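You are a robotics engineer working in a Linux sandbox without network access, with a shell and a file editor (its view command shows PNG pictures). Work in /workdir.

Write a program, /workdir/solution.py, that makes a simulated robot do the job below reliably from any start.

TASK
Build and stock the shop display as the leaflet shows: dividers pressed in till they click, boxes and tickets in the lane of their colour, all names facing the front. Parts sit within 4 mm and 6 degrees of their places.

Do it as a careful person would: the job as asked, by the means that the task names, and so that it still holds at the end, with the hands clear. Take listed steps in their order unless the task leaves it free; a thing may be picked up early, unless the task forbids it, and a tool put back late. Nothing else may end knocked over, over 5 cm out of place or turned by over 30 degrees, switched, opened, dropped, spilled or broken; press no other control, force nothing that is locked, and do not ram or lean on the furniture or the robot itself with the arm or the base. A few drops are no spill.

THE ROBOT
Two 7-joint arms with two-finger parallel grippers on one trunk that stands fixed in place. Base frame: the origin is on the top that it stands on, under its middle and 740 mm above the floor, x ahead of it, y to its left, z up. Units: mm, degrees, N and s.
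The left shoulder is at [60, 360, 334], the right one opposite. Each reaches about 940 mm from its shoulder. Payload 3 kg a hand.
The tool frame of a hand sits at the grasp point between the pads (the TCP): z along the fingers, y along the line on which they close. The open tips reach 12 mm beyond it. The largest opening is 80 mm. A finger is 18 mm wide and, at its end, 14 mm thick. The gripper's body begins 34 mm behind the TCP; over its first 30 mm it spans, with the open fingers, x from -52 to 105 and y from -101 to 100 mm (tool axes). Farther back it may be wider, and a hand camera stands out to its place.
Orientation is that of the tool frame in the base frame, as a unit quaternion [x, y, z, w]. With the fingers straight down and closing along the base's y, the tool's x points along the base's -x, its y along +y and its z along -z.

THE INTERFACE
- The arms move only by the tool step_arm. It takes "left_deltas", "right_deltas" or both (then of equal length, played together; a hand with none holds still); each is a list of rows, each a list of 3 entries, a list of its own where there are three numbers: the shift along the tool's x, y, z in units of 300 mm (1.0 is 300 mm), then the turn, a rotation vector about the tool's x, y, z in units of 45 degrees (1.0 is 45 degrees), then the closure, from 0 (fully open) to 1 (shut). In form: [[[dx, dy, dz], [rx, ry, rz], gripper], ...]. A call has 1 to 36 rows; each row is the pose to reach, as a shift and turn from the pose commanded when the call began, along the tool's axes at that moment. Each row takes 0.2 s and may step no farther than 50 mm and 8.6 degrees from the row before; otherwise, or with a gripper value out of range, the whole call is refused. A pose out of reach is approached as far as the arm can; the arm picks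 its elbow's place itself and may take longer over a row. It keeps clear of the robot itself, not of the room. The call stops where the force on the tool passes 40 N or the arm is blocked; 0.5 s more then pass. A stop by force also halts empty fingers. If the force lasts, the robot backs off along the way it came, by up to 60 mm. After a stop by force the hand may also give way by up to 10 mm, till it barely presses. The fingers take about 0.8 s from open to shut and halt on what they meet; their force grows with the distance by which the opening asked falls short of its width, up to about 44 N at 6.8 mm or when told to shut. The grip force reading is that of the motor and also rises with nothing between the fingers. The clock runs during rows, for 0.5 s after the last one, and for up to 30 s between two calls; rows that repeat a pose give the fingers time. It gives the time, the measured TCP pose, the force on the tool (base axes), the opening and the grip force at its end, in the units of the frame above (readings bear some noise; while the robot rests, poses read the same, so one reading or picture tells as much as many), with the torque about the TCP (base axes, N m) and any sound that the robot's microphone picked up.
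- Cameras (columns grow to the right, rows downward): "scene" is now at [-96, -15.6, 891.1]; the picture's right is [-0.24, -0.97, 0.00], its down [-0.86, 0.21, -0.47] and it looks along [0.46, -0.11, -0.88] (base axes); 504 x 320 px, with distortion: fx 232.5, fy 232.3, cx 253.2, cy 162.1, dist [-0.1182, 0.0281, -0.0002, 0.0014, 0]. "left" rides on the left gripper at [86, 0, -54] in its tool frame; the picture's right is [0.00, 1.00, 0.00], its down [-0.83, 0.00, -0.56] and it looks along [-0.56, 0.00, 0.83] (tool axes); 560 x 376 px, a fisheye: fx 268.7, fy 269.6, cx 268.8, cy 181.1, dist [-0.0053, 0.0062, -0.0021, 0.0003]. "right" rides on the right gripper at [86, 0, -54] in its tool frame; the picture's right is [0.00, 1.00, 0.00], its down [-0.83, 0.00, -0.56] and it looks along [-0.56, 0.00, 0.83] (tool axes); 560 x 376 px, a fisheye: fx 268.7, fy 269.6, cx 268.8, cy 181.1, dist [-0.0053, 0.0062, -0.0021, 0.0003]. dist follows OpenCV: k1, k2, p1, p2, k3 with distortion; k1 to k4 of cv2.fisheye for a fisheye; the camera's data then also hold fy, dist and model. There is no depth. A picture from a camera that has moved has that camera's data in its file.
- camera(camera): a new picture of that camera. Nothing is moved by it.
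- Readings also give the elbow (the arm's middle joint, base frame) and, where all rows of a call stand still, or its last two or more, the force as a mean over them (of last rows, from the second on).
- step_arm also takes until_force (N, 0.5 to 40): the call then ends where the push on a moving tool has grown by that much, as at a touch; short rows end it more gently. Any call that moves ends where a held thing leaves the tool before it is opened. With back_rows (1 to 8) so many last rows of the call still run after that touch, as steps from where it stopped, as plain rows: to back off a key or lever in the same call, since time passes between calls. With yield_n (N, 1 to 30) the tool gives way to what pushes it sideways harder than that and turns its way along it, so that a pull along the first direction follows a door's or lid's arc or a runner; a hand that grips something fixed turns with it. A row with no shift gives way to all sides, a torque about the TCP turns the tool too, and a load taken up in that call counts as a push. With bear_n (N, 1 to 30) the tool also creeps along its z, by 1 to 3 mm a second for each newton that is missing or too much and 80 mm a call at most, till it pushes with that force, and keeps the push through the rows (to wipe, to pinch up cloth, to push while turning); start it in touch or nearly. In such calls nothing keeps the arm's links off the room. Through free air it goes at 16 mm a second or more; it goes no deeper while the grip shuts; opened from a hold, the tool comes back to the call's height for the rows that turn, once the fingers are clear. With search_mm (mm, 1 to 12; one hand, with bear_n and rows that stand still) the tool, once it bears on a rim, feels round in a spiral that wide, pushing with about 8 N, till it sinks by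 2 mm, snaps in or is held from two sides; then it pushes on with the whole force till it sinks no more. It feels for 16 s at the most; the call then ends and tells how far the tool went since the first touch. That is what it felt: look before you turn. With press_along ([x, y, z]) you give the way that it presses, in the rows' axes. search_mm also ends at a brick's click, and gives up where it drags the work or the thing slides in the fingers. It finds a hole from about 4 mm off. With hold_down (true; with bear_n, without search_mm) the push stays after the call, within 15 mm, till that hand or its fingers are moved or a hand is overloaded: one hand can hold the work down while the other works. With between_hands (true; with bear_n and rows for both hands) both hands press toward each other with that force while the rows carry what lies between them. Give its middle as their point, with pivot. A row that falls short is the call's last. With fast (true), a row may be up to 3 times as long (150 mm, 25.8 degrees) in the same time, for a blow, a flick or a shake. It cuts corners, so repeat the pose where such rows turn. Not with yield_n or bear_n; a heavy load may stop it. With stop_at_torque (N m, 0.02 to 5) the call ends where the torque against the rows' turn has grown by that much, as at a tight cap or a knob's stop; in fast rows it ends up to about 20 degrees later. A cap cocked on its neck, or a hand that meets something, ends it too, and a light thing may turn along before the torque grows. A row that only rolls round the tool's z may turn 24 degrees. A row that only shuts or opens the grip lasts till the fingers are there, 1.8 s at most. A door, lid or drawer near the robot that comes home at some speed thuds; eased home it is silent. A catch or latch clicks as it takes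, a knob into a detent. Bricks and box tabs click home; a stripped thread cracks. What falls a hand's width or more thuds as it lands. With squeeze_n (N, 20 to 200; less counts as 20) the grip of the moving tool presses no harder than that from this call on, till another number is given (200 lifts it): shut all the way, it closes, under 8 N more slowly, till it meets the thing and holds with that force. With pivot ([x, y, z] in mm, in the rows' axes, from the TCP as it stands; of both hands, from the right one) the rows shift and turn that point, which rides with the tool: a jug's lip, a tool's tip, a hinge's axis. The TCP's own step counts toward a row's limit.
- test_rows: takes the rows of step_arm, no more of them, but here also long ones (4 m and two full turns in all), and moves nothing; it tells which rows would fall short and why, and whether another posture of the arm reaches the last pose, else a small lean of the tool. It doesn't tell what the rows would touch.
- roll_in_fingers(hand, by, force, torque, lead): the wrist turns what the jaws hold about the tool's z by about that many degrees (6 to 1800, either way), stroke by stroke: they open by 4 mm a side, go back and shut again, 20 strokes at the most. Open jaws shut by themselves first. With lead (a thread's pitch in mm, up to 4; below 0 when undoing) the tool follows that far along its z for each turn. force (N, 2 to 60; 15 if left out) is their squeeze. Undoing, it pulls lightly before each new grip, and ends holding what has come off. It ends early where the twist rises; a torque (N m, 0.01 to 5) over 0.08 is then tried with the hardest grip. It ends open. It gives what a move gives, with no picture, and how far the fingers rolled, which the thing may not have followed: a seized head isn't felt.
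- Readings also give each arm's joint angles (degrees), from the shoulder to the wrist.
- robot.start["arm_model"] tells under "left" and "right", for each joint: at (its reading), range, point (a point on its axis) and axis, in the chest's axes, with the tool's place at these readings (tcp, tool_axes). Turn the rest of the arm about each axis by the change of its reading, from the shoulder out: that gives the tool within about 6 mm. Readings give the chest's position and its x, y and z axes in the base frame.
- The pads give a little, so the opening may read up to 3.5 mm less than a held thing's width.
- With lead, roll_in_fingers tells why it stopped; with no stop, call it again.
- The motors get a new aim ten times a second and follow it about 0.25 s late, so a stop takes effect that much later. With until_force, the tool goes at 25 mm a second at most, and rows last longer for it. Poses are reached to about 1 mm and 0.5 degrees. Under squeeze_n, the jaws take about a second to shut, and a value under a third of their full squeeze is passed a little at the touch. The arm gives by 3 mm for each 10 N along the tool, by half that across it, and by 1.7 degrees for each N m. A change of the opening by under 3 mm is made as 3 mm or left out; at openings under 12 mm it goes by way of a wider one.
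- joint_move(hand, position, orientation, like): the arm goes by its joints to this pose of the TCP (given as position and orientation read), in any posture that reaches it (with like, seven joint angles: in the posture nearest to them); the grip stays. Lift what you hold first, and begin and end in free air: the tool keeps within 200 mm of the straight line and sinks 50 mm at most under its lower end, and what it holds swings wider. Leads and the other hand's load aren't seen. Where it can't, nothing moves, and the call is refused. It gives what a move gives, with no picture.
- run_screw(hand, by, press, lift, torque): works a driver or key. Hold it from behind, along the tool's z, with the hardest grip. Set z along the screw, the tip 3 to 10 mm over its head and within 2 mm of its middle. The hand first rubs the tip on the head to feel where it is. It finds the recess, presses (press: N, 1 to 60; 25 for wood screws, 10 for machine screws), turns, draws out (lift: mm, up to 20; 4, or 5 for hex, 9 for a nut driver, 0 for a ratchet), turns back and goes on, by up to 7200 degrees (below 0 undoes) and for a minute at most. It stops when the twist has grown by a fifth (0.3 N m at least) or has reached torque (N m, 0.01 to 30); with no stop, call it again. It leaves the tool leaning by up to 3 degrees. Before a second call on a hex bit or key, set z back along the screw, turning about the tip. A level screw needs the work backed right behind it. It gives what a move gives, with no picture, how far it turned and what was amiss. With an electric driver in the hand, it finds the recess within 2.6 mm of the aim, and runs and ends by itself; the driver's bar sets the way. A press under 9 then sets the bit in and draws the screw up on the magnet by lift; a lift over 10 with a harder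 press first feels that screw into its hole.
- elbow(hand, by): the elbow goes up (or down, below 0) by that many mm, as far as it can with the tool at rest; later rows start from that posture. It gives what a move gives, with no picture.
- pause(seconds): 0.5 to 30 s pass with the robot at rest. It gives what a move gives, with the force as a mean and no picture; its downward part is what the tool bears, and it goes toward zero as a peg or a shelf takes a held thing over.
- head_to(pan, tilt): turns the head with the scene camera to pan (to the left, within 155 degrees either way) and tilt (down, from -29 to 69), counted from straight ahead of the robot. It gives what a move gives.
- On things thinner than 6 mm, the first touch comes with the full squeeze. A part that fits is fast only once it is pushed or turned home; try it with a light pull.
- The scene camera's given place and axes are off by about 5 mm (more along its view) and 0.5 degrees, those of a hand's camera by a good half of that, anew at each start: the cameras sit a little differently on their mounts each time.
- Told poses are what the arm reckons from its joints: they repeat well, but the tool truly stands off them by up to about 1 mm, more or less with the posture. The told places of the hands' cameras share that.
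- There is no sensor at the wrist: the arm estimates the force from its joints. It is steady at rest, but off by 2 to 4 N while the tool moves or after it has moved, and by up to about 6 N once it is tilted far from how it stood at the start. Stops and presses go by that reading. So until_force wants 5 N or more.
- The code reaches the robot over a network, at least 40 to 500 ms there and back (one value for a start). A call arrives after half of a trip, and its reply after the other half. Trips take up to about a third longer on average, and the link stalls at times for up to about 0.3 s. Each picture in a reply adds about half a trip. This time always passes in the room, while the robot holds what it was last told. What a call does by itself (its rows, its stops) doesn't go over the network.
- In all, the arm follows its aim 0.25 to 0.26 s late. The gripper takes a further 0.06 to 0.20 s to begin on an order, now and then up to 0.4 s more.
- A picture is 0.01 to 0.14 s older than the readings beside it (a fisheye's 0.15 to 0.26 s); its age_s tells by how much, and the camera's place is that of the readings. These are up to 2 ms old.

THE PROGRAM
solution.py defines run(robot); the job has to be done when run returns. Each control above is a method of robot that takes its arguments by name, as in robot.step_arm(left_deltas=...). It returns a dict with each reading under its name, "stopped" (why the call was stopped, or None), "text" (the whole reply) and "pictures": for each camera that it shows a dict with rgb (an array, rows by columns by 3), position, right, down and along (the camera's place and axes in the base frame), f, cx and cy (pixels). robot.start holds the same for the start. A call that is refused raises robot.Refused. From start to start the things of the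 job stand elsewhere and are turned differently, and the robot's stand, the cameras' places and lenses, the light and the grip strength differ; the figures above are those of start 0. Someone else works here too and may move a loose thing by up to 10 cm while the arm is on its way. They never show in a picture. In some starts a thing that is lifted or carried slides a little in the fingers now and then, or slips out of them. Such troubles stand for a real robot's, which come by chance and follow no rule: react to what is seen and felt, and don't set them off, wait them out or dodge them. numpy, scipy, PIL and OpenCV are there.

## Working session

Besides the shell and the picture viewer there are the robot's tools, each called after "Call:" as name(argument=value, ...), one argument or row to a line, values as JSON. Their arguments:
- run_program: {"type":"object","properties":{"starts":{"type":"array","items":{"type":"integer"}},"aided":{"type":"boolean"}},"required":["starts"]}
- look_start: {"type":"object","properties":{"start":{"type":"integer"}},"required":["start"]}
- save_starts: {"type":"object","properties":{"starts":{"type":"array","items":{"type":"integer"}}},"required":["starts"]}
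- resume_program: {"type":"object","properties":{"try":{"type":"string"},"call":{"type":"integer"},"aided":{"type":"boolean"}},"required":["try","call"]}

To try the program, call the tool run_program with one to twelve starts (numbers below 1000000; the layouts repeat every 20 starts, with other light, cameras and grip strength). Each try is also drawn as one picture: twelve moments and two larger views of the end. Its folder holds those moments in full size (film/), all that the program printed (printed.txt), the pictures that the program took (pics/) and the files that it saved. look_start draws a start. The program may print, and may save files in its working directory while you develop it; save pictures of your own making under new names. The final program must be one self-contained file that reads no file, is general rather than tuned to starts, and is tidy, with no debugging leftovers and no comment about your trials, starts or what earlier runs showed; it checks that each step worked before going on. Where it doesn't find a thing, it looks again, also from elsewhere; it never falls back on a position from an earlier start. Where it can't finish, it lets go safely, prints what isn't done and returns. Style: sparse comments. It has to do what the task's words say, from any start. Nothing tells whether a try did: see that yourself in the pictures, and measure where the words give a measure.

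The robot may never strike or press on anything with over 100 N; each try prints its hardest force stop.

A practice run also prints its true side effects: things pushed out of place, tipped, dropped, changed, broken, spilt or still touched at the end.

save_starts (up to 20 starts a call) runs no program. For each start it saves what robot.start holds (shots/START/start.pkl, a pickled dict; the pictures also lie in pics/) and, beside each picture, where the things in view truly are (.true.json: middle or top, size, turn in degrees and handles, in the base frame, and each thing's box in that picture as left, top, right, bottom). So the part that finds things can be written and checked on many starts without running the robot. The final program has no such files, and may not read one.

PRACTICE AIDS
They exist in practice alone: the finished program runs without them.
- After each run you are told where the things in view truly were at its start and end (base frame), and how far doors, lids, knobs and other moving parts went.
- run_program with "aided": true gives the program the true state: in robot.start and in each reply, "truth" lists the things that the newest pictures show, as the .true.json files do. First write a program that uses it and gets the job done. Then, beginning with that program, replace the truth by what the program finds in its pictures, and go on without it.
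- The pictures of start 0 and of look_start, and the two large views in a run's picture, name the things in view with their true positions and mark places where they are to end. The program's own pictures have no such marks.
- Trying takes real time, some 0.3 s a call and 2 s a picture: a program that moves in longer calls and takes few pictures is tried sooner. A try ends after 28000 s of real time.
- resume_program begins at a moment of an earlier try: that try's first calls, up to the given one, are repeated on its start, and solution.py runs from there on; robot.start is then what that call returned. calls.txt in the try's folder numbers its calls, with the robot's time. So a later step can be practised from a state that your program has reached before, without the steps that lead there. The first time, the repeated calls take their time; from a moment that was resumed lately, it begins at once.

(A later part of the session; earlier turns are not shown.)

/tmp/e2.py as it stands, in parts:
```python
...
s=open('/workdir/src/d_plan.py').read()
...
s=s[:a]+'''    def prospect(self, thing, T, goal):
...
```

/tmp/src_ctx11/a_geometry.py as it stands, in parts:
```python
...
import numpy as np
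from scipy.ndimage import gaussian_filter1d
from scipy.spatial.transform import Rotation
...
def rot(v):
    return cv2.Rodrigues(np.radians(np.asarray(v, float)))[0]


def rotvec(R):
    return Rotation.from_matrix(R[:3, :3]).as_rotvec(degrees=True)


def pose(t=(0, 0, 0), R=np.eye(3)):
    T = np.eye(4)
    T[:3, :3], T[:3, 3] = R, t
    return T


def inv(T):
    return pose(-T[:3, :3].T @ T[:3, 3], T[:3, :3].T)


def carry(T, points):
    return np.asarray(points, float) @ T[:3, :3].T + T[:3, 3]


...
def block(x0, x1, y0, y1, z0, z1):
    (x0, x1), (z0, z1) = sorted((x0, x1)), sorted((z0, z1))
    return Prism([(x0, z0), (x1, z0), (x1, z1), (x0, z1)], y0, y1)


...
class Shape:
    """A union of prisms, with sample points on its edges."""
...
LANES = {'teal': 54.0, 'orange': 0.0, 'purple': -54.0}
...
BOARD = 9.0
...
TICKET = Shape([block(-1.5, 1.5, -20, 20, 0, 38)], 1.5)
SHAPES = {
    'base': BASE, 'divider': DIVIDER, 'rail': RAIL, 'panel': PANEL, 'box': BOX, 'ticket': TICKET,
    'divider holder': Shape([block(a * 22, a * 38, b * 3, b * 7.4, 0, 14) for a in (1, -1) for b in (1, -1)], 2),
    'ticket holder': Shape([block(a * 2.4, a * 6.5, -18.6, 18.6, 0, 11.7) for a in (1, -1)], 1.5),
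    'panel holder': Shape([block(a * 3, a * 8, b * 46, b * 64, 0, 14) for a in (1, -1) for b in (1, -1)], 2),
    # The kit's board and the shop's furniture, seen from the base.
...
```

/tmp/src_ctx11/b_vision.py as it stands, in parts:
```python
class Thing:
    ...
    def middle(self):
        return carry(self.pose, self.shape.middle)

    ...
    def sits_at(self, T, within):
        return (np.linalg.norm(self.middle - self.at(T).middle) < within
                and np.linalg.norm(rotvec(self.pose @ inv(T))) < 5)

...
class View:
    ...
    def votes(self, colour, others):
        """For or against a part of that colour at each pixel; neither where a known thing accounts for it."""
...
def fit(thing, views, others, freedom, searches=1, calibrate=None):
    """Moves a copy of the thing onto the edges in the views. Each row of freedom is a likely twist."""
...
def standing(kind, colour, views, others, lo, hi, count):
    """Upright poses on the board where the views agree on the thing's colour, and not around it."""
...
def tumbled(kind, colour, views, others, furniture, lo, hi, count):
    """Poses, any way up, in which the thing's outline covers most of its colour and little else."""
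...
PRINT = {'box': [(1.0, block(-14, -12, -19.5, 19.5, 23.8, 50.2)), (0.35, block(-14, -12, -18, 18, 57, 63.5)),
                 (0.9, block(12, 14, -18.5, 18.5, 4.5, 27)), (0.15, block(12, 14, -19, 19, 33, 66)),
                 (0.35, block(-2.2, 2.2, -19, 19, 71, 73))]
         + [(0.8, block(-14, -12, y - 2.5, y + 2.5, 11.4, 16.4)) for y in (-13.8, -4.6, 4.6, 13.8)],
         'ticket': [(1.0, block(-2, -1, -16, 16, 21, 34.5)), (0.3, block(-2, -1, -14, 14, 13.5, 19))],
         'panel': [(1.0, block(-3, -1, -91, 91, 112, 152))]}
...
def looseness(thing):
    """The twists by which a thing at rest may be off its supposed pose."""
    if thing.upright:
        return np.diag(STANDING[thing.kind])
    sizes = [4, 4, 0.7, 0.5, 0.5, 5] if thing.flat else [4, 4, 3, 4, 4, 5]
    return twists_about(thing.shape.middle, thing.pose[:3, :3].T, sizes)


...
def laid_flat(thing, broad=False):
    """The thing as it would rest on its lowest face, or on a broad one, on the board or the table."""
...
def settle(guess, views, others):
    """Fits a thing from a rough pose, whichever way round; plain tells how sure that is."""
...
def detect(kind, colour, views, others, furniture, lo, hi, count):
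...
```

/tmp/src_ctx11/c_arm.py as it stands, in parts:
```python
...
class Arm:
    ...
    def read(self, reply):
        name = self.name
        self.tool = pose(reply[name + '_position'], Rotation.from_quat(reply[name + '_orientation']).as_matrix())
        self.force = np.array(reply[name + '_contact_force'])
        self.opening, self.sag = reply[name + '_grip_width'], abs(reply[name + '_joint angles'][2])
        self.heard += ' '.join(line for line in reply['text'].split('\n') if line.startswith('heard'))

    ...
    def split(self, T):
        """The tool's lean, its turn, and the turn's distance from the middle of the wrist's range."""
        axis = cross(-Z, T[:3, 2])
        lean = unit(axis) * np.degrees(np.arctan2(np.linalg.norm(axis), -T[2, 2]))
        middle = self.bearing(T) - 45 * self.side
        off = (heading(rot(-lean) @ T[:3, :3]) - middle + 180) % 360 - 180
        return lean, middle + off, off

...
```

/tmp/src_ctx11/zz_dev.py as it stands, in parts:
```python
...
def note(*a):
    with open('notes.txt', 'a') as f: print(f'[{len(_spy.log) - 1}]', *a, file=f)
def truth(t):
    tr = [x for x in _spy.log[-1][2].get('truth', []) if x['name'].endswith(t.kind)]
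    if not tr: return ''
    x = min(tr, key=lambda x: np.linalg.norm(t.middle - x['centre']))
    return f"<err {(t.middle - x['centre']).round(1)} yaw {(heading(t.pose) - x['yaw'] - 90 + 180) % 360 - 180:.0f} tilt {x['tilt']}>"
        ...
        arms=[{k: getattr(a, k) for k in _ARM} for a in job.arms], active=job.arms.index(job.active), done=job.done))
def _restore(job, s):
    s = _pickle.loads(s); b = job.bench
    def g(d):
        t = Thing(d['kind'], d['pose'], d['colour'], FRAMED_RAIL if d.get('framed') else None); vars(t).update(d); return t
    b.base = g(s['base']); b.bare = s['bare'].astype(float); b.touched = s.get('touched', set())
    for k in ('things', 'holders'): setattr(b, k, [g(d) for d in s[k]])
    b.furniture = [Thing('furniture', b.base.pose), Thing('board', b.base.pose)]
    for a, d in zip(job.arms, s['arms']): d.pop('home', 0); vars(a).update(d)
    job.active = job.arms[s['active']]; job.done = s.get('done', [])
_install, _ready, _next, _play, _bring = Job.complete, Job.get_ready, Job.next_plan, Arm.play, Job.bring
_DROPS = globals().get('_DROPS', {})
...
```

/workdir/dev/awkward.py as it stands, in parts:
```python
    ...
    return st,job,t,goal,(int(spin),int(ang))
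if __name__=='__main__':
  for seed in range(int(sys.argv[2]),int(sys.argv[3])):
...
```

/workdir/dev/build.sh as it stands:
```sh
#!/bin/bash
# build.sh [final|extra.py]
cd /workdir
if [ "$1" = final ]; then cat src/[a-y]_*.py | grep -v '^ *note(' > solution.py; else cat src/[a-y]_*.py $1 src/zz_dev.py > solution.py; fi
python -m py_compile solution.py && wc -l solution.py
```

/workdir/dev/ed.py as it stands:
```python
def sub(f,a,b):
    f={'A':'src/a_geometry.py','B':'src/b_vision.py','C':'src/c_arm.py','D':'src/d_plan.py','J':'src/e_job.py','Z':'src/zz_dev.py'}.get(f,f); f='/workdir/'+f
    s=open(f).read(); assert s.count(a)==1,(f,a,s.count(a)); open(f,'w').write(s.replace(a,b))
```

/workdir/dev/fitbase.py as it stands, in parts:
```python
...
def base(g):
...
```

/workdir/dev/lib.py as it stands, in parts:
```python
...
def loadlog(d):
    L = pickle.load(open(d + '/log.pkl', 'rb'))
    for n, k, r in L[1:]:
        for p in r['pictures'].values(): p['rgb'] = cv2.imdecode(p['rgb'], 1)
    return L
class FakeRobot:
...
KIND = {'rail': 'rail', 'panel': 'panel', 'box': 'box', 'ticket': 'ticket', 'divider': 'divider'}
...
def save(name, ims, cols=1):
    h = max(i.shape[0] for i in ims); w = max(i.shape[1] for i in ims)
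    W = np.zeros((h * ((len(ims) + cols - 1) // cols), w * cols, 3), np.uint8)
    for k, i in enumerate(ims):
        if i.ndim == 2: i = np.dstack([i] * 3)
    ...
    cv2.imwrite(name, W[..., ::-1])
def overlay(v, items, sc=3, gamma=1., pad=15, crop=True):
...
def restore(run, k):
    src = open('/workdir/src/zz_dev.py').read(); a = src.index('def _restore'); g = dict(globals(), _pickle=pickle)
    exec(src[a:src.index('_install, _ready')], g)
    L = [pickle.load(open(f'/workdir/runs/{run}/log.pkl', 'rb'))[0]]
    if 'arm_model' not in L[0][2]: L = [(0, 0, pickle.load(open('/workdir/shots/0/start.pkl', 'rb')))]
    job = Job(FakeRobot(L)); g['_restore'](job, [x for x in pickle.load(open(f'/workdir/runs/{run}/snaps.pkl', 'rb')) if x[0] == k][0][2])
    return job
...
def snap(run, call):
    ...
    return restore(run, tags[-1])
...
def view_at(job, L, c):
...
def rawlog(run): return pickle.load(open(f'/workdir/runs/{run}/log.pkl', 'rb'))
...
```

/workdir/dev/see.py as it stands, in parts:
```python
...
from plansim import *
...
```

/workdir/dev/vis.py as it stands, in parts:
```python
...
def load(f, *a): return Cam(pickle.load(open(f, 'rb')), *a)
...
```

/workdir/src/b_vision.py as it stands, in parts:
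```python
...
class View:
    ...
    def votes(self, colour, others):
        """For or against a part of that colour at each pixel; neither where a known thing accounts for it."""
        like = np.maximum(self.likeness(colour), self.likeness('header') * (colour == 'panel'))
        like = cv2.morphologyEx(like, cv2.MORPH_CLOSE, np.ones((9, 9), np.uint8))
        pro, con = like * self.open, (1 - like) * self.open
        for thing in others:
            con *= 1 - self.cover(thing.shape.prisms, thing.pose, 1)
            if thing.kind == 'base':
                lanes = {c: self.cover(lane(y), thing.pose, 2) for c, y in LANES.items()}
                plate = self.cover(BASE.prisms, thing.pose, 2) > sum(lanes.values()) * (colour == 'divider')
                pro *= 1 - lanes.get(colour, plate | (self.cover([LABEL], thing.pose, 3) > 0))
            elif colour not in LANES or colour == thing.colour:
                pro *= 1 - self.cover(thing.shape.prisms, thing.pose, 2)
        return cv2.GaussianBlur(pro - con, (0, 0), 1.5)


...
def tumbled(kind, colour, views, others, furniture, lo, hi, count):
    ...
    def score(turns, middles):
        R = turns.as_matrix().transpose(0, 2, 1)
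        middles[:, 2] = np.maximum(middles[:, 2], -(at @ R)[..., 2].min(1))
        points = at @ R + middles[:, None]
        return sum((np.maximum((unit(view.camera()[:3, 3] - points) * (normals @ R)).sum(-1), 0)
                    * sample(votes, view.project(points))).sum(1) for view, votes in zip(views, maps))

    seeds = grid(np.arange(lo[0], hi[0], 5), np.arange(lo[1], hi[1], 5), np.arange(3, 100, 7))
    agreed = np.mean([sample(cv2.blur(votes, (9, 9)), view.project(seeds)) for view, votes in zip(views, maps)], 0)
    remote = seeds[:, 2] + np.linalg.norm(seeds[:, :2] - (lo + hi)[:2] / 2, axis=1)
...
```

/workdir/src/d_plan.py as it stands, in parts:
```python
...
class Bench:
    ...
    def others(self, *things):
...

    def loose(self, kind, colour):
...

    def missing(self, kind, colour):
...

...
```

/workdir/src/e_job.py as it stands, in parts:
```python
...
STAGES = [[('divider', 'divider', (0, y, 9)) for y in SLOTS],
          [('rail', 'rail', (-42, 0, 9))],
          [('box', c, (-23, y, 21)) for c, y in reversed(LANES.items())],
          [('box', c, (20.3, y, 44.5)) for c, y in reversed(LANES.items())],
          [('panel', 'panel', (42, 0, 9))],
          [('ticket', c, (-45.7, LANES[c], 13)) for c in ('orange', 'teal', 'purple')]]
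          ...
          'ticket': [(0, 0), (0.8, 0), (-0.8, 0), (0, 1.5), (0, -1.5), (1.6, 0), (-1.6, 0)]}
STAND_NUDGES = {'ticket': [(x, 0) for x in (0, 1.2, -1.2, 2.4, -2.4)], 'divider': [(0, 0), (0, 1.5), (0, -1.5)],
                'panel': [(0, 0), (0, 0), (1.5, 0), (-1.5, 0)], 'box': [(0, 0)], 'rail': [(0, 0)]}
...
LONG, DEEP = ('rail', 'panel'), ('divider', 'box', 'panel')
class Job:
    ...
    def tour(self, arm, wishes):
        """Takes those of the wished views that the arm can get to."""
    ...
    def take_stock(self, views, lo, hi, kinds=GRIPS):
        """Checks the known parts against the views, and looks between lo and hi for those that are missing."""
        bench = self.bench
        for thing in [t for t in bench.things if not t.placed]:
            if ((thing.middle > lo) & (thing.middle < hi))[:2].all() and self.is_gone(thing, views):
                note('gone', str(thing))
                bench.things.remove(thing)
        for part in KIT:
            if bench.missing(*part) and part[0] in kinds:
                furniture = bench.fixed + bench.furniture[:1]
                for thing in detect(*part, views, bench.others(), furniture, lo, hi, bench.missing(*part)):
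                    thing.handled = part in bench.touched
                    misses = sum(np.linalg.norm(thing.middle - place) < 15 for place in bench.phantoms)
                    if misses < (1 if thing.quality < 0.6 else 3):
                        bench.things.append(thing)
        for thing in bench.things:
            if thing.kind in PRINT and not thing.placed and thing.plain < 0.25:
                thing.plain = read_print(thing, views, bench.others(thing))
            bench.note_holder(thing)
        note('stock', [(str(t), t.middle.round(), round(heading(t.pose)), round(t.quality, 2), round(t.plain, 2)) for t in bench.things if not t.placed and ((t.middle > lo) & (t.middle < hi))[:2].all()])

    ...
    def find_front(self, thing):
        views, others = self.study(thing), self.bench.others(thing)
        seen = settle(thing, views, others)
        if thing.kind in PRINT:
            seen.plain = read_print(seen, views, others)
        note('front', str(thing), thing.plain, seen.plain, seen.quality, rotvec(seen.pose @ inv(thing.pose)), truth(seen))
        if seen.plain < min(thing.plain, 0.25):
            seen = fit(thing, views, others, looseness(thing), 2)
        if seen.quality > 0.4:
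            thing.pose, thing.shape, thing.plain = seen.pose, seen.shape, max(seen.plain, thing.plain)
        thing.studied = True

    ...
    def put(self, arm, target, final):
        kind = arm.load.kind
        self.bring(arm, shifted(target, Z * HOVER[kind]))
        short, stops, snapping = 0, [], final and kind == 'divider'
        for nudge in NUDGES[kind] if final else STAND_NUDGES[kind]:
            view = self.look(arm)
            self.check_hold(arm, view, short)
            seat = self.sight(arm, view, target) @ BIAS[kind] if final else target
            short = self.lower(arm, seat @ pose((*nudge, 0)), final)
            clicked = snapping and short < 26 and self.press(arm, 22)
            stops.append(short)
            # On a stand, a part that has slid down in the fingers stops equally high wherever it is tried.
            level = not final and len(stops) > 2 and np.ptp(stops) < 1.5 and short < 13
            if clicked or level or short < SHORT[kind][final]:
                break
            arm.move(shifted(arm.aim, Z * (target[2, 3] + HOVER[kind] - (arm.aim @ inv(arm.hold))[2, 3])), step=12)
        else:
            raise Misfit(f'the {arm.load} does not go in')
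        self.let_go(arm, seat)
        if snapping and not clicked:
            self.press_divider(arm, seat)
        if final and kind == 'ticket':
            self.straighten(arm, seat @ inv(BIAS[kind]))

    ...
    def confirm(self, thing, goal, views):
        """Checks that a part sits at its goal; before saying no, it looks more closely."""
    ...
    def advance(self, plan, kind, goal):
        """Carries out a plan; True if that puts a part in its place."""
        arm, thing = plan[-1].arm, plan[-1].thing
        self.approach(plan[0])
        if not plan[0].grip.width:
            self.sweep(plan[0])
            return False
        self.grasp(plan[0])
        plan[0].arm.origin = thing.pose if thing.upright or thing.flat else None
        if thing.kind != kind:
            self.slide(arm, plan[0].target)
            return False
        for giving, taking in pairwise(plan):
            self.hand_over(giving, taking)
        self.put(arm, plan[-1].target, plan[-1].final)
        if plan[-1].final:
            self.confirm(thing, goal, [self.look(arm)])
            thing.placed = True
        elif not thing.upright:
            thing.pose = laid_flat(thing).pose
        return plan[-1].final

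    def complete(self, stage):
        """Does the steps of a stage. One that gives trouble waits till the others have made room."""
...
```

View /tmp/v1.png

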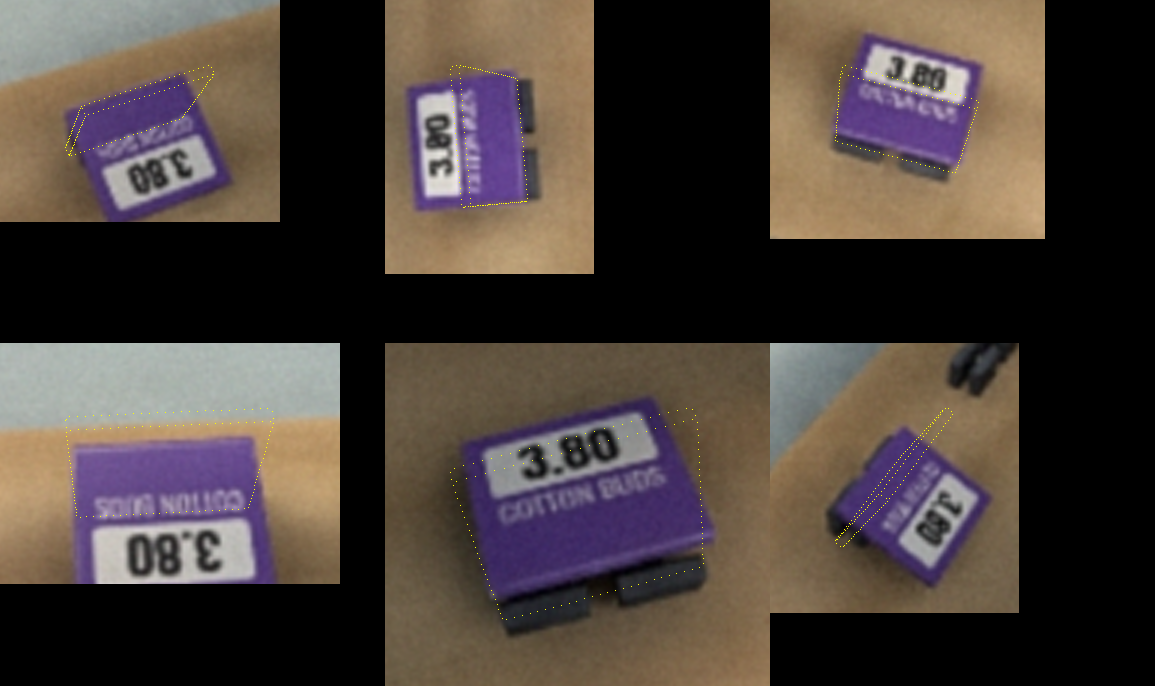

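```bash
cd /workdir && cat > /tmp/v2.py <<'E'
import sys; sys.path.insert(0,'/workdir/dev')
from see import *
run='040_start190'; job=snap(run,716); b=job.bench; L=rawlog(run)
for t in b.loose('ticket','purple'): b.things.remove(t)
T=pose((218,189,19),rot(Y*115))@pose(-TICKET.middle)
def pr(tag,t): print(tag,t.middle.round(1),t.pose[:3,0].round(2),'q',round(t.quality,2),'ev',round(t.evidence),'seen',round(t.seen),'in',round(t.inside,2))
cams=[i for i in range(618,800) if L[i][0]=='camera']; print(cams)
for calls in (cams[0:3],(693,696,702),(706,712,716)):
    views=[view_at(job,L,c) for c in calls]; print(calls)
    g=Thing('ticket',T,'purple'); pr('true',settle(g,views,b.others()))
    lo,hi=np.array([40,20,0]),np.array([380,360,0])
    for g in standing('ticket','purple',views,b.others(),lo,hi,4): pr(' stand',settle(g,views,b.others()))
    for g in tumbled('ticket','purple',views,b.others(),b.fixed+b.furniture[:1],lo,hi,4): pr(' guess',g); pr('   tumb',settle(g,views,b.others()))
    if calls[0]==693: save('/tmp/v2.png',[(127*(v.votes('purple',b.others())+1)).astype(np.uint8) for v in views],3)
E
python /tmp/v2.py
```

```text
[618, 628, 631, 637, 640, 644, 650, 670, 673, 679, 683, 693, 696, 702, 706, 712, 716, 726, 740, 743, 749, 753, 759, 763, 773, 787, 790, 796]
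[618, 628, 631]
true [217.6 190.   17.1] [-0.46 -0.01 -0.89] q 0.95 ev 250 seen 308 in 0.96
 stand [202.5 189.8  28.8] [ 1. -0.  0.] q 0.43 ev 21 seen 136 in 0.45
 stand [220.1 172.6  28.1] [0.23 0.97 0.  ] q 0.13 ev -44 seen 138 in 0.31
 stand [215.9 194.5  28.1] [-0.09  1.    0.  ] q 0.22 ev -23 seen 138 in 0.32
 guess [210.7 190.4  20.9] [ 0.95 -0.06 -0.31] q 0.0 ev 0 seen 0 in 0.0
   tumb [211.2 190.9  26.8] [ 0.9  -0.17 -0.4 ] q 0.53 ev 58 seen 270 in 0.71
 guess [217.3 189.7  16.8] [-0.38  0.04 -0.92] q 0.0 ev 0 seen 0 in 0.0
   tumb [217.6 190.   17.1] [-0.46 -0.   -0.89] q 0.95 ev 250 seen 308 in 0.96
(693, 696, 702)
true [218.1 189.5  18.4] [-0.4   0.01 -0.92] q 0.93 ev 236 seen 306 in 0.97
 stand [201.9 189.6  27.5] [ 1.   -0.02  0.  ] q 0.36 ev 38 seen 120 in 0.44
 stand [220.9 172.2  28. ] [0.24 0.97 0.  ] q 0.2 ev -29 seen 119 in 0.45
 stand [221.3 205.1  28. ] [ 0.17  0.98 -0.  ] q 0.15 ev -25 seen 119 in 0.31
 guess [209.7 189.3  21.1] [ 0.93 -0.05 -0.37] q 0.0 ev 0 seen 0 in 0.0
   tumb [209.9 189.5  26.5] [ 0.89  0.01 -0.45] q 0.7 ev 86 seen 245 in 0.75
 guess [209.9 190.1  21. ] [ 0.93 -0.07 -0.35] q 0.0 ev 0 seen 0 in 0.0
   tumb [209.9 189.5  26.5] [ 0.89  0.   -0.45] q 0.7 ev 97 seen 245 in 0.75
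 guess [210.8 188.1  45.3] [-0.69 -0.58  0.43] q 0.0 ev 0 seen 0 in 0.0
   tumb [208.4 190.3  43.3] [-0.72 -0.46  0.52] q 0.37 ev 11 seen 260 in 0.43
(706, 712, 716)
true [218.3 189.4  18.8] [-0.41  0.   -0.91] q 0.84 ev 157 seen 309 in 0.97
 stand [210.2 189.1  27.7] [1.   0.01 0.  ] q 0.24 ev -43 seen 160 in 0.41
 guess [218.2 189.2  19. ] [-0.38  0.01 -0.92] q 0.0 ev 0 seen 0 in 0.0
   tumb [218.3 189.4  18.8] [-0.41  0.   -0.91] q 0.89 ev 175 seen 309 in 0.97
 guess [218.4 189.   18.7] [-0.39  0.01 -0.92] q 0.0 ev 0 seen 0 in 0.0
   tumb [218.  189.6  18. ] [-0.37  0.01 -0.93] q 0.78 ev 164 seen 309 in 0.95
 guess [237.8 135.   99.2] [ 0.39 -0.62 -0.68] q 0.0 ev 0 seen 0 in 0.0
   tumb [236.2 135.3  96.4] [ 0.35 -0.59 -0.73] q 0.18 ev -2 seen 136 in 0.21
 guess [218.3 189.9  18.6] [ 0.4  -0.02  0.92] q 0.0 ev 0 seen 0 in 0.0
   tumb [217.6 188.5  19.6] [0.43 0.   0.9 ] q 0.59 ev 89 seen 309 in 0.81
```

```bash
cd /workdir && cat > dev/tumb.py <<'E'
import sys,os; sys.path.insert(0,'/workdir/dev')
from lib import *
from multiprocessing import Pool
def collect():
    out=[]
    for d in sorted(glob.glob('/workdir/runs/0[3-9]*')):
        run=d.split('/')[-1]
        if run<'033' or not os.path.exists(d+'/snaps.pkl') or not os.path.exists(d+'/log.pkl'): continue
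        S=pickle.load(open(d+'/snaps.pkl','rb')); A=[s[0] for s in S if not isinstance(s[0],int)]
        if not A: continue
        L=rawlog(run); seen={}; ends=sorted((s[0] if isinstance(s[0],int) else s[0][1]) for s in S)+[len(L)]
        for tag in A:
            e=next(x for x in ends if x>tag[1]); cams=[i for i in range(tag[1]+1,min(e+1,len(L))) if L[i][0]=='camera'][:3]
            if len(cams)<3: continue
            trs={(t['name'],tuple(t['centre'])):t for c in cams for t in L[c][2].get('truth',[])}
            for (name,c),t in trs.items():
                k=name.split()[-1]
                if k in KIND and t['tilt']>12 and np.abs(np.array(c)-tag[2])[:2].max()<130:
                    key=(name,tuple(np.round(np.array(c)/8)))
                    seen[key]=seen.get(key,0)+1
                    if seen[key]<=2: out.append((run,[i for i,s in enumerate(S) if s[0] is tag][0],cams,t))
    return out
def one(a):
    run,n,cams,t=a; S=pickle.load(open(f'/workdir/runs/{run}/snaps.pkl','rb')); tag=S[n][0]
    src=open('/workdir/src/zz_dev.py').read(); g=dict(globals(),_pickle=pickle); exec(src[src.index('def _restore'):src.index('_install, _ready')],g)
    job=Job(FakeRobot([(0,0,pickle.load(open('/workdir/shots/0/start.pkl','rb')))])); g['_restore'](job,S[n][2]); b=job.bench; L=rawlog(run)
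    k=t['name'].split()[-1]; col=t['name'].split()[0] if k in('box','ticket') else k
    for o in b.loose(k,col):
        if o.handled or not o.upright: b.things.remove(o)
    views=[view_at(job,L,c) for c in cams]; target=np.r_[tag[2][:2],30]; t0=time.time()
    f=detect(k,col,views,b.others(),b.fixed+b.furniture[:1],target-170,target+170,max(1,b.missing(k,col)))
    if not f: return f'MISS {run} {cams[0]} {t["name"]} {t["centre"]} {t["tilt"]}'
    x=min(f,key=lambda x:np.linalg.norm(x.middle-t['centre'])); e=np.linalg.norm(x.middle-t['centre'])
    return f'{"ok" if e<3.2 else "BAD"} {run} {cams[0]} {t["name"]} {t["centre"]} {t["tilt"]} e{e:.1f} q{x.quality:.2f} {time.time()-t0:.0f}s'
if __name__=='__main__':
    if not os.path.exists('/tmp/tumb.pkl') or 'new' in sys.argv: pickle.dump(collect(),open('/tmp/tumb.pkl','wb'))
    C=pickle.load(open('/tmp/tumb.pkl','rb'))
    R=Pool(2).map(one,C); open('/tmp/tumb.txt','w').write('\n'.join(R))
    print(len(R),Counter(r.split()[0] for r in R)); print('\n'.join(r for r in R if not r.startswith('ok')))
E
export OMP_NUM_THREADS=1 OPENBLAS_NUM_THREADS=1; time timeout 570 python dev/tumb.py new
```

```text
145 Counter({'ok': 87, 'MISS': 29, 'BAD': 29})
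MISS 033_start76 694 purple price ticket [304.0, -92.0, 41.0] 178
MISS 033_start76 706 purple price ticket [304.0, -92.0, 41.0] 178
MISS 033_start80 2101 front rail [258.0, -42.0, 43.0] 28
MISS 033_start80 2238 front rail [246.0, -43.0, 20.0] 134
MISS 033_start80 2286 front rail [246.0, -43.0, 20.0] 134
MISS 033_start80 2286 orange plaster box [384.0, -42.0, 43.0] 134
MISS 033_start80 2668 orange plaster box [465.0, -42.0, 19.0] 81
MISS 033_start80 2737 orange plaster box [465.0, -42.0, 19.0] 81
MISS 033_start80 2823 teal floss box [308.0, 38.0, 98.0] 42
MISS 033_start80 2859 teal floss box [308.0, 38.0, 98.0] 42
MISS 033_start80 3797 teal floss box [300.0, 26.0, 93.0] 76
MISS 033_start80 3872 front rail [239.0, -44.0, 20.0] 134
MISS 033_start80 3872 teal floss box [301.0, 26.0, 93.0] 76
BAD 033_start80 3872 teal price ticket [245.0, 12.0, 32.0] 90 e15.7 q0.68 2s
BAD 033_start80 3872 orange price ticket [254.0, -43.0, 32.0] 47 e199.0 q0.76 3s
MISS 033_start80 3884 front rail [239.0, -44.0, 20.0] 134
BAD 033_start80 3884 teal price ticket [245.0, 12.0, 32.0] 90 e16.3 q0.64 3s
BAD 033_start80 3884 orange price ticket [254.0, -43.0, 32.0] 47 e167.9 q0.49 3s
MISS 033_start80 3960 front rail [232.0, -44.0, 16.0] 120
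MISS 033_start80 3960 orange price ticket [251.0, -44.0, 27.0] 65
BAD 033_start80 3960 purple price ticket [258.0, -92.0, 27.0] 65 e15.6 q0.64 2s
MISS 033_start82 550 teal price ticket [237.0, 14.0, 18.0] 114
MISS 033_start87 1160 back panel [355.0, -228.0, 64.0] 44
MISS 033_start87 1160 orange plaster box [291.0, -139.0, 90.0] 41
BAD 033_start87 1160 purple cotton bud box [291.0, -193.0, 90.0] 41 e52.9 q0.62 2s
BAD 033_start87 1224 orange price ticket [186.0, 40.0, 19.0] 63 e7.6 q0.60 2s
BAD 033_start87 1464 orange price ticket [181.0, 35.0, 17.0] 68 e7.8 q0.69 2s
BAD 033_start87 1504 orange price ticket [181.0, 35.0, 17.0] 68 e8.0 q0.58 1s
BAD 033_start87 1830 orange price ticket [178.0, 35.0, 17.0] 70 e10.6 q0.43 1s
BAD 035_start121 684 teal price ticket [238.0, 157.0, 11.0] 90 e15.0 q0.66 2s
MISS 035_start128 76 lane divider [295.0, -76.0, 58.0] 21
BAD 035_start128 200 lane divider [361.0, -75.0, 61.0] 14 e102.1 q0.67 6s
MISS 035_start128 235 lane divider [273.0, -47.0, 23.0] 88
MISS 035_start128 235 lane divider [361.0, -75.0, 61.0] 14
MISS 036_start152 472 teal price ticket [253.0, 237.0, 29.0] 90
BAD 036_start152 579 teal price ticket [253.0, 237.0, 29.0] 90 e16.4 q0.60 1s
BAD 036_start159 322 teal floss box [449.0, 63.0, 34.0] 69 e24.2 q0.56 3s
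MISS 037_start166 144 lane divider [292.0, -319.0, 24.0] 71
MISS 037_start166 144 lane divider [300.0, -350.0, 30.0] 53
MISS 037_start166 234 lane divider [293.0, -319.0, 25.0] 71
MISS 037_start166 234 lane divider [300.0, -349.0, 30.0] 53
MISS 037_start166 295 lane divider [301.0, -347.0, 30.0] 54
BAD 037_start168 106 lane divider [167.0, -43.0, 20.0] 161 e24.3 q0.58 5s
BAD 037_start168 253 lane divider [164.0, -43.0, 20.0] 161 e106.5 q0.51 5s
MISS 037_start168 458 lane divider [165.0, -43.0, 20.0] 161
BAD 037_start168 583 lane divider [348.0, -19.0, 38.0] 161 e122.3 q0.54 5s
BAD 037_start168 658 lane divider [359.0, -73.0, 38.0] 161 e171.8 q0.58 5s
BAD 037_start168 740 lane divider [357.0, 35.0, 38.0] 161 e122.6 q0.51 6s
BAD 037_start168 830 lane divider [359.0, -19.0, 38.0] 161 e133.5 q0.52 6s
BAD 037_start168 906 lane divider [358.0, -73.0, 38.0] 161 e166.9 q0.58 5s
BAD 037_start168 1271 lane divider [356.0, -74.0, 38.0] 161 e131.4 q0.51 5s
BAD 037_start168 1349 lane divider [355.0, -19.0, 38.0] 161 e126.5 q0.53 4s
BAD 037_start168 1579 lane divider [353.0, -75.0, 38.0] 161 e154.1 q0.51 5s
BAD 040_start190 628 purple price ticket [218.0, 189.0, 19.0] 115 e8.6 q0.71 3s
BAD 040_start190 693 purple price ticket [218.0, 189.0, 19.0] 115 e11.0 q0.70 2s
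BAD 040_start190 908 purple price ticket [225.0, 189.0, 17.0] 110 e16.9 q0.63 3s
BAD 040_start190 921 purple price ticket [225.0, 189.0, 17.0] 110 e14.2 q0.50 3s
BAD 040_start191 664 purple price ticket [253.0, 224.0, 20.0] 119 e5.1 q0.74 2s
real	5m6.263s
user	9m49.724s
sys	0m8.160s
```

```bash
cd /workdir && cat > /tmp/e1.py <<'E'
import sys; sys.path.insert(0,'/workdir/dev')
from ed import sub
sub('A','from scipy.ndimage import gaussian_filter1d','from scipy.ndimage import binary_fill_holes, gaussian_filter1d')
sub('B','''        like = cv2.morphologyEx(like, cv2.MORPH_CLOSE, np.ones((9, 9), np.uint8))
''','''        like = cv2.morphologyEx(like, cv2.MORPH_CLOSE, np.ones((9, 9), np.uint8))
        if colour in LANES:
            like = np.maximum(like, binary_fill_holes(like > 0.5) & (like <= 0.5))
''')
sub('B','''        middles[:, 2] = np.maximum(middles[:, 2], -(at @ R)[..., 2].min(1))
        points = at @ R + middles[:, None]
''','''        points = at @ R + middles[:, None]
        over = (np.abs(carry(inv(others[0].pose), points)[..., :2]) < SHAPES['board'].hi[:2]).all(-1)
        rise = np.maximum((BOARD * over - points[..., 2]).max(1), 0)
        middles[:, 2] += rise
        points[..., 2] += rise[:, None]
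''')
sub('J','''            # On a stand, a part that has slid down in the fingers stops equally high wherever it is tried.
            level = not final and len(stops) > 2 and np.ptp(stops) < 1.5 and short < 13
''','''            # In its holder, a divider that has slid down in the fingers stops equally high wherever it is tried.
            level = kind == 'divider' and not final and len(stops) > 2 and np.ptp(stops) < 1.5 and short < 12
''')
sub('J','for x in (0, 1.2, -1.2, 2.4, -2.4)]','for x in (0, 1.2, -1.2, 2.4, -2.4, 3.6, -3.6)]')
sub('J','''                    if misses < (1 if thing.quality < 0.6 else 3):
''','''                    if thing.quality > 0.8 or misses < (1 if thing.quality < 0.6 else 3):
''')
sub('J','''        seen = settle(thing, views, others)
        if thing.kind in PRINT:
''','''        seen = settle(thing, views, others)
        if thing.handled and seen.quality < 0.8:
            around = self.bench.fixed + self.bench.furniture[:1], thing.middle - 70, thing.middle + 70
            for other in detect(thing.kind, thing.colour, views, others, *around, 1):
                if other.quality > seen.quality + 0.1:
                    seen, thing.plain = other, 0
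        if thing.kind in PRINT:
''')
sub('J','''        elif not thing.upright:
            thing.pose = laid_flat(thing).pose
''','''        else:
            thing.handled = False
''')
sub('dev/tumb.py','''    R=Pool(2)''','''    C=[c for c in C if not(c[0]=='033_start80' and c[2][0]>2000 or c[0]=='037_start168' and c[2][0]>500 or c[2][0]==1160)]
    if 'thin' in sys.argv: C=[c for c in C if 'box' not in c[3]['name']]
    R=Pool(2)''')
E
python /tmp/e1.py; export OMP_NUM_THREADS=1 OPENBLAS_NUM_THREADS=1; time timeout 570 python dev/tumb.py
```

```text
108 Counter({'ok': 92, 'MISS': 12, 'BAD': 4})
MISS 033_start76 694 purple price ticket [304.0, -92.0, 41.0] 178
MISS 033_start76 706 purple price ticket [304.0, -92.0, 41.0] 178
MISS 033_start82 550 teal price ticket [237.0, 14.0, 18.0] 114
MISS 035_start128 76 lane divider [295.0, -76.0, 58.0] 21
BAD 035_start128 200 lane divider [361.0, -75.0, 61.0] 14 e99.0 q0.76 7s
BAD 035_start128 235 lane divider [361.0, -75.0, 61.0] 14 e98.3 q0.78 6s
MISS 036_start152 472 teal price ticket [253.0, 237.0, 29.0] 90
MISS 036_start152 579 teal price ticket [253.0, 237.0, 29.0] 90
MISS 037_start166 144 lane divider [292.0, -319.0, 24.0] 71
MISS 037_start166 144 lane divider [300.0, -350.0, 30.0] 53
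MISS 037_start166 234 lane divider [293.0, -319.0, 25.0] 71
MISS 037_start166 234 lane divider [300.0, -349.0, 30.0] 53
MISS 037_start166 295 lane divider [301.0, -347.0, 30.0] 54
BAD 037_start168 106 lane divider [167.0, -43.0, 20.0] 161 e24.3 q0.58 6s
BAD 037_start168 253 lane divider [164.0, -43.0, 20.0] 161 e106.5 q0.51 6s
MISS 037_start168 458 lane divider [165.0, -43.0, 20.0] 161
real	4m13.961s
user	8m4.739s
sys	0m5.570s
```

```bash
cd /workdir && cat > /tmp/v3.py <<'E'
import sys; sys.path.insert(0,'/workdir/dev')
from see import *
C=pickle.load(open('/tmp/tumb.pkl','rb')); ims=[]
for run,n,cams,t in C:
    if (run,cams[0]) in (('036_start152',472),('033_start82',550),('037_start168',106)):
        L=rawlog(run); job=snap(run,cams[0]); b=job.bench
        for c in cams:
            v=view_at(job,L,c); ims.append(overlay(v,[(Shape([block(-25,25,-25,25,-10,10)],25),pose(t['centre']))],2,pad=25))
        print(run,cams,t['centre'],[(str(x),x.middle.round()) for x in b.things if x.kind==t['name'].split()[-1]])
save('/tmp/v3.png',ims,3)
E
python /tmp/v3.py
```

```text
033_start82 [550, 553, 556] [237.0, 14.0, 18.0] [('teal ticket', array([203., 219.,  28.])), ('orange ticket', array([264., -37.,  41.])), ('purple ticket', array([202., 298.,  28.]))]
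033_start82 [550, 553, 556] [237.0, -41.0, 18.0] [('teal ticket', array([203., 219.,  28.])), ('orange ticket', array([264., -37.,  41.])), ('purple ticket', array([202., 298.,  28.]))]
036_start152 [472, 475, 481] [253.0, 237.0, 29.0] [('teal ticket', array([253., 272.,  28.])), ('orange ticket', array([307.,  10.,  41.])), ('purple ticket', array([253., 351.,  28.]))]
037_start168 [106, 112, 115] [167.0, -43.0, 20.0] [('divider', array([ 283., -344.,   43.])), ('divider', array([ 283., -232.,   42.])), ('divider', array([ 283., -288.,   42.])), ('divider', array([229., -13.,  42.]))]
```

View /tmp/v3.png

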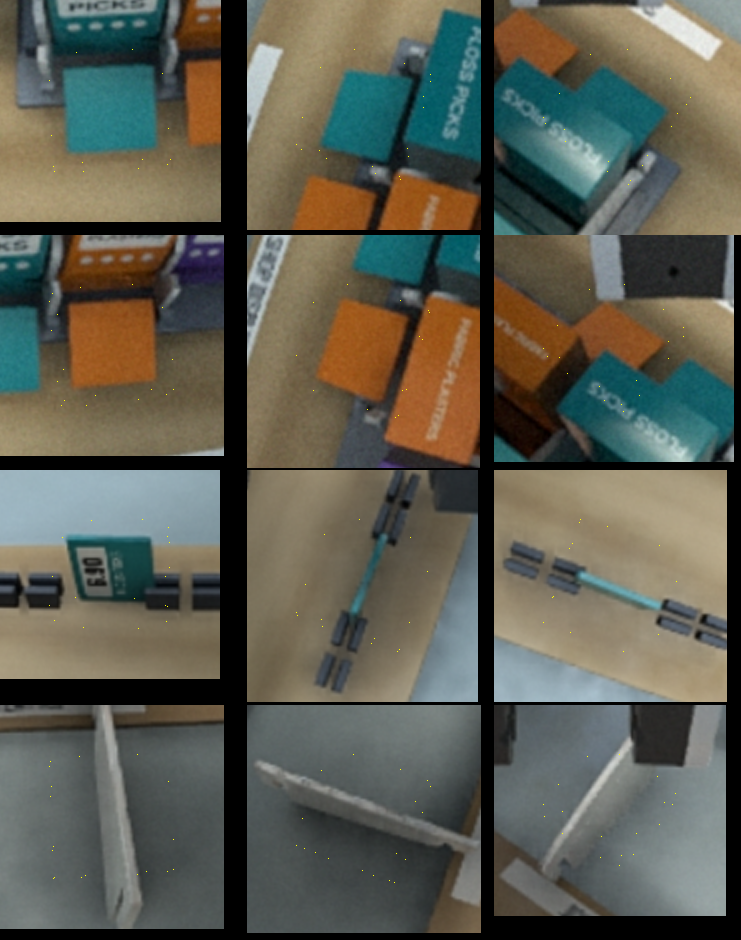

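```bash
cd /workdir && cat > /tmp/e1.py <<'E'
import sys; sys.path.insert(0,'/workdir/dev')
from ed import sub
sub('J','''        elif load.kind in LONG and seen.quality > 0.5:
''','''        elif load.kind in LONG and seen.quality > 0.5 or load.kind == 'box' and short and seen.quality > 0.7:
''')
sub('J','''    def empty_hand(self):
''','''    def inspect(self):
        """Looks the display over, and strikes off the steps whose parts have been knocked out of place since."""
        bench, arm = self.bench, self.active
        views = self.tour(arm, [(bench.base.middle + 25 * Z, -arm.side * yaw, 60, 190) for yaw in (0, 90, 180)])
        for step in [step for step in self.done if step[0] in PRINT]:
            goal = bench.base.pose @ pose(step[2])
            thing = min(bench.things, key=lambda t: np.linalg.norm((t.pose - goal)[:3, 3]))
            seen = fit(thing, views, bench.others(thing), looseness(thing) / 2)
            note('inspect', str(thing), seen.middle - thing.middle, rotvec(seen.pose @ inv(goal)), round(seen.quality, 2), round(seen.seen), truth(seen))
            if seen.seen > 30 and not (seen.quality > 0.35 and seen.sits_at(goal, 4)):
                try:
                    self.confirm(thing, goal, views)
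                except Misfit as trouble:
                    print(f'On inspection, {trouble}.')
                    self.done.remove(step)

    def empty_hand(self):
''')
sub('J','''        for stage in STAGES:
            job.complete(stage)
        print('The display is built and stocked.')
    except Trouble as trouble:
        left = [str(Thing(step[0], None, step[1])) for stage in STAGES for step in stage if step not in job.done]
        print(f'Stopped: {trouble}. Not done: {", ".join(left)}.')
''','''        for _ in range(3):
            for stage in STAGES:
                job.complete(stage)
            job.inspect()
            if not job.undone():
                break
    except Trouble as trouble:
        print(f'Stopped: {trouble}.')
    print(f'Not done: {", ".join(job.undone())}.' if job.undone() else 'The display is built and stocked.')
''')
sub('J','''    # Getting about
''','''    def undone(self):
        return [str(Thing(step[0], None, step[1])) for stage in STAGES for step in stage if step not in self.done]

    # Getting about
''')
E
python /tmp/e1.py; dev/build.sh
```

```text
2052 solution.py
```

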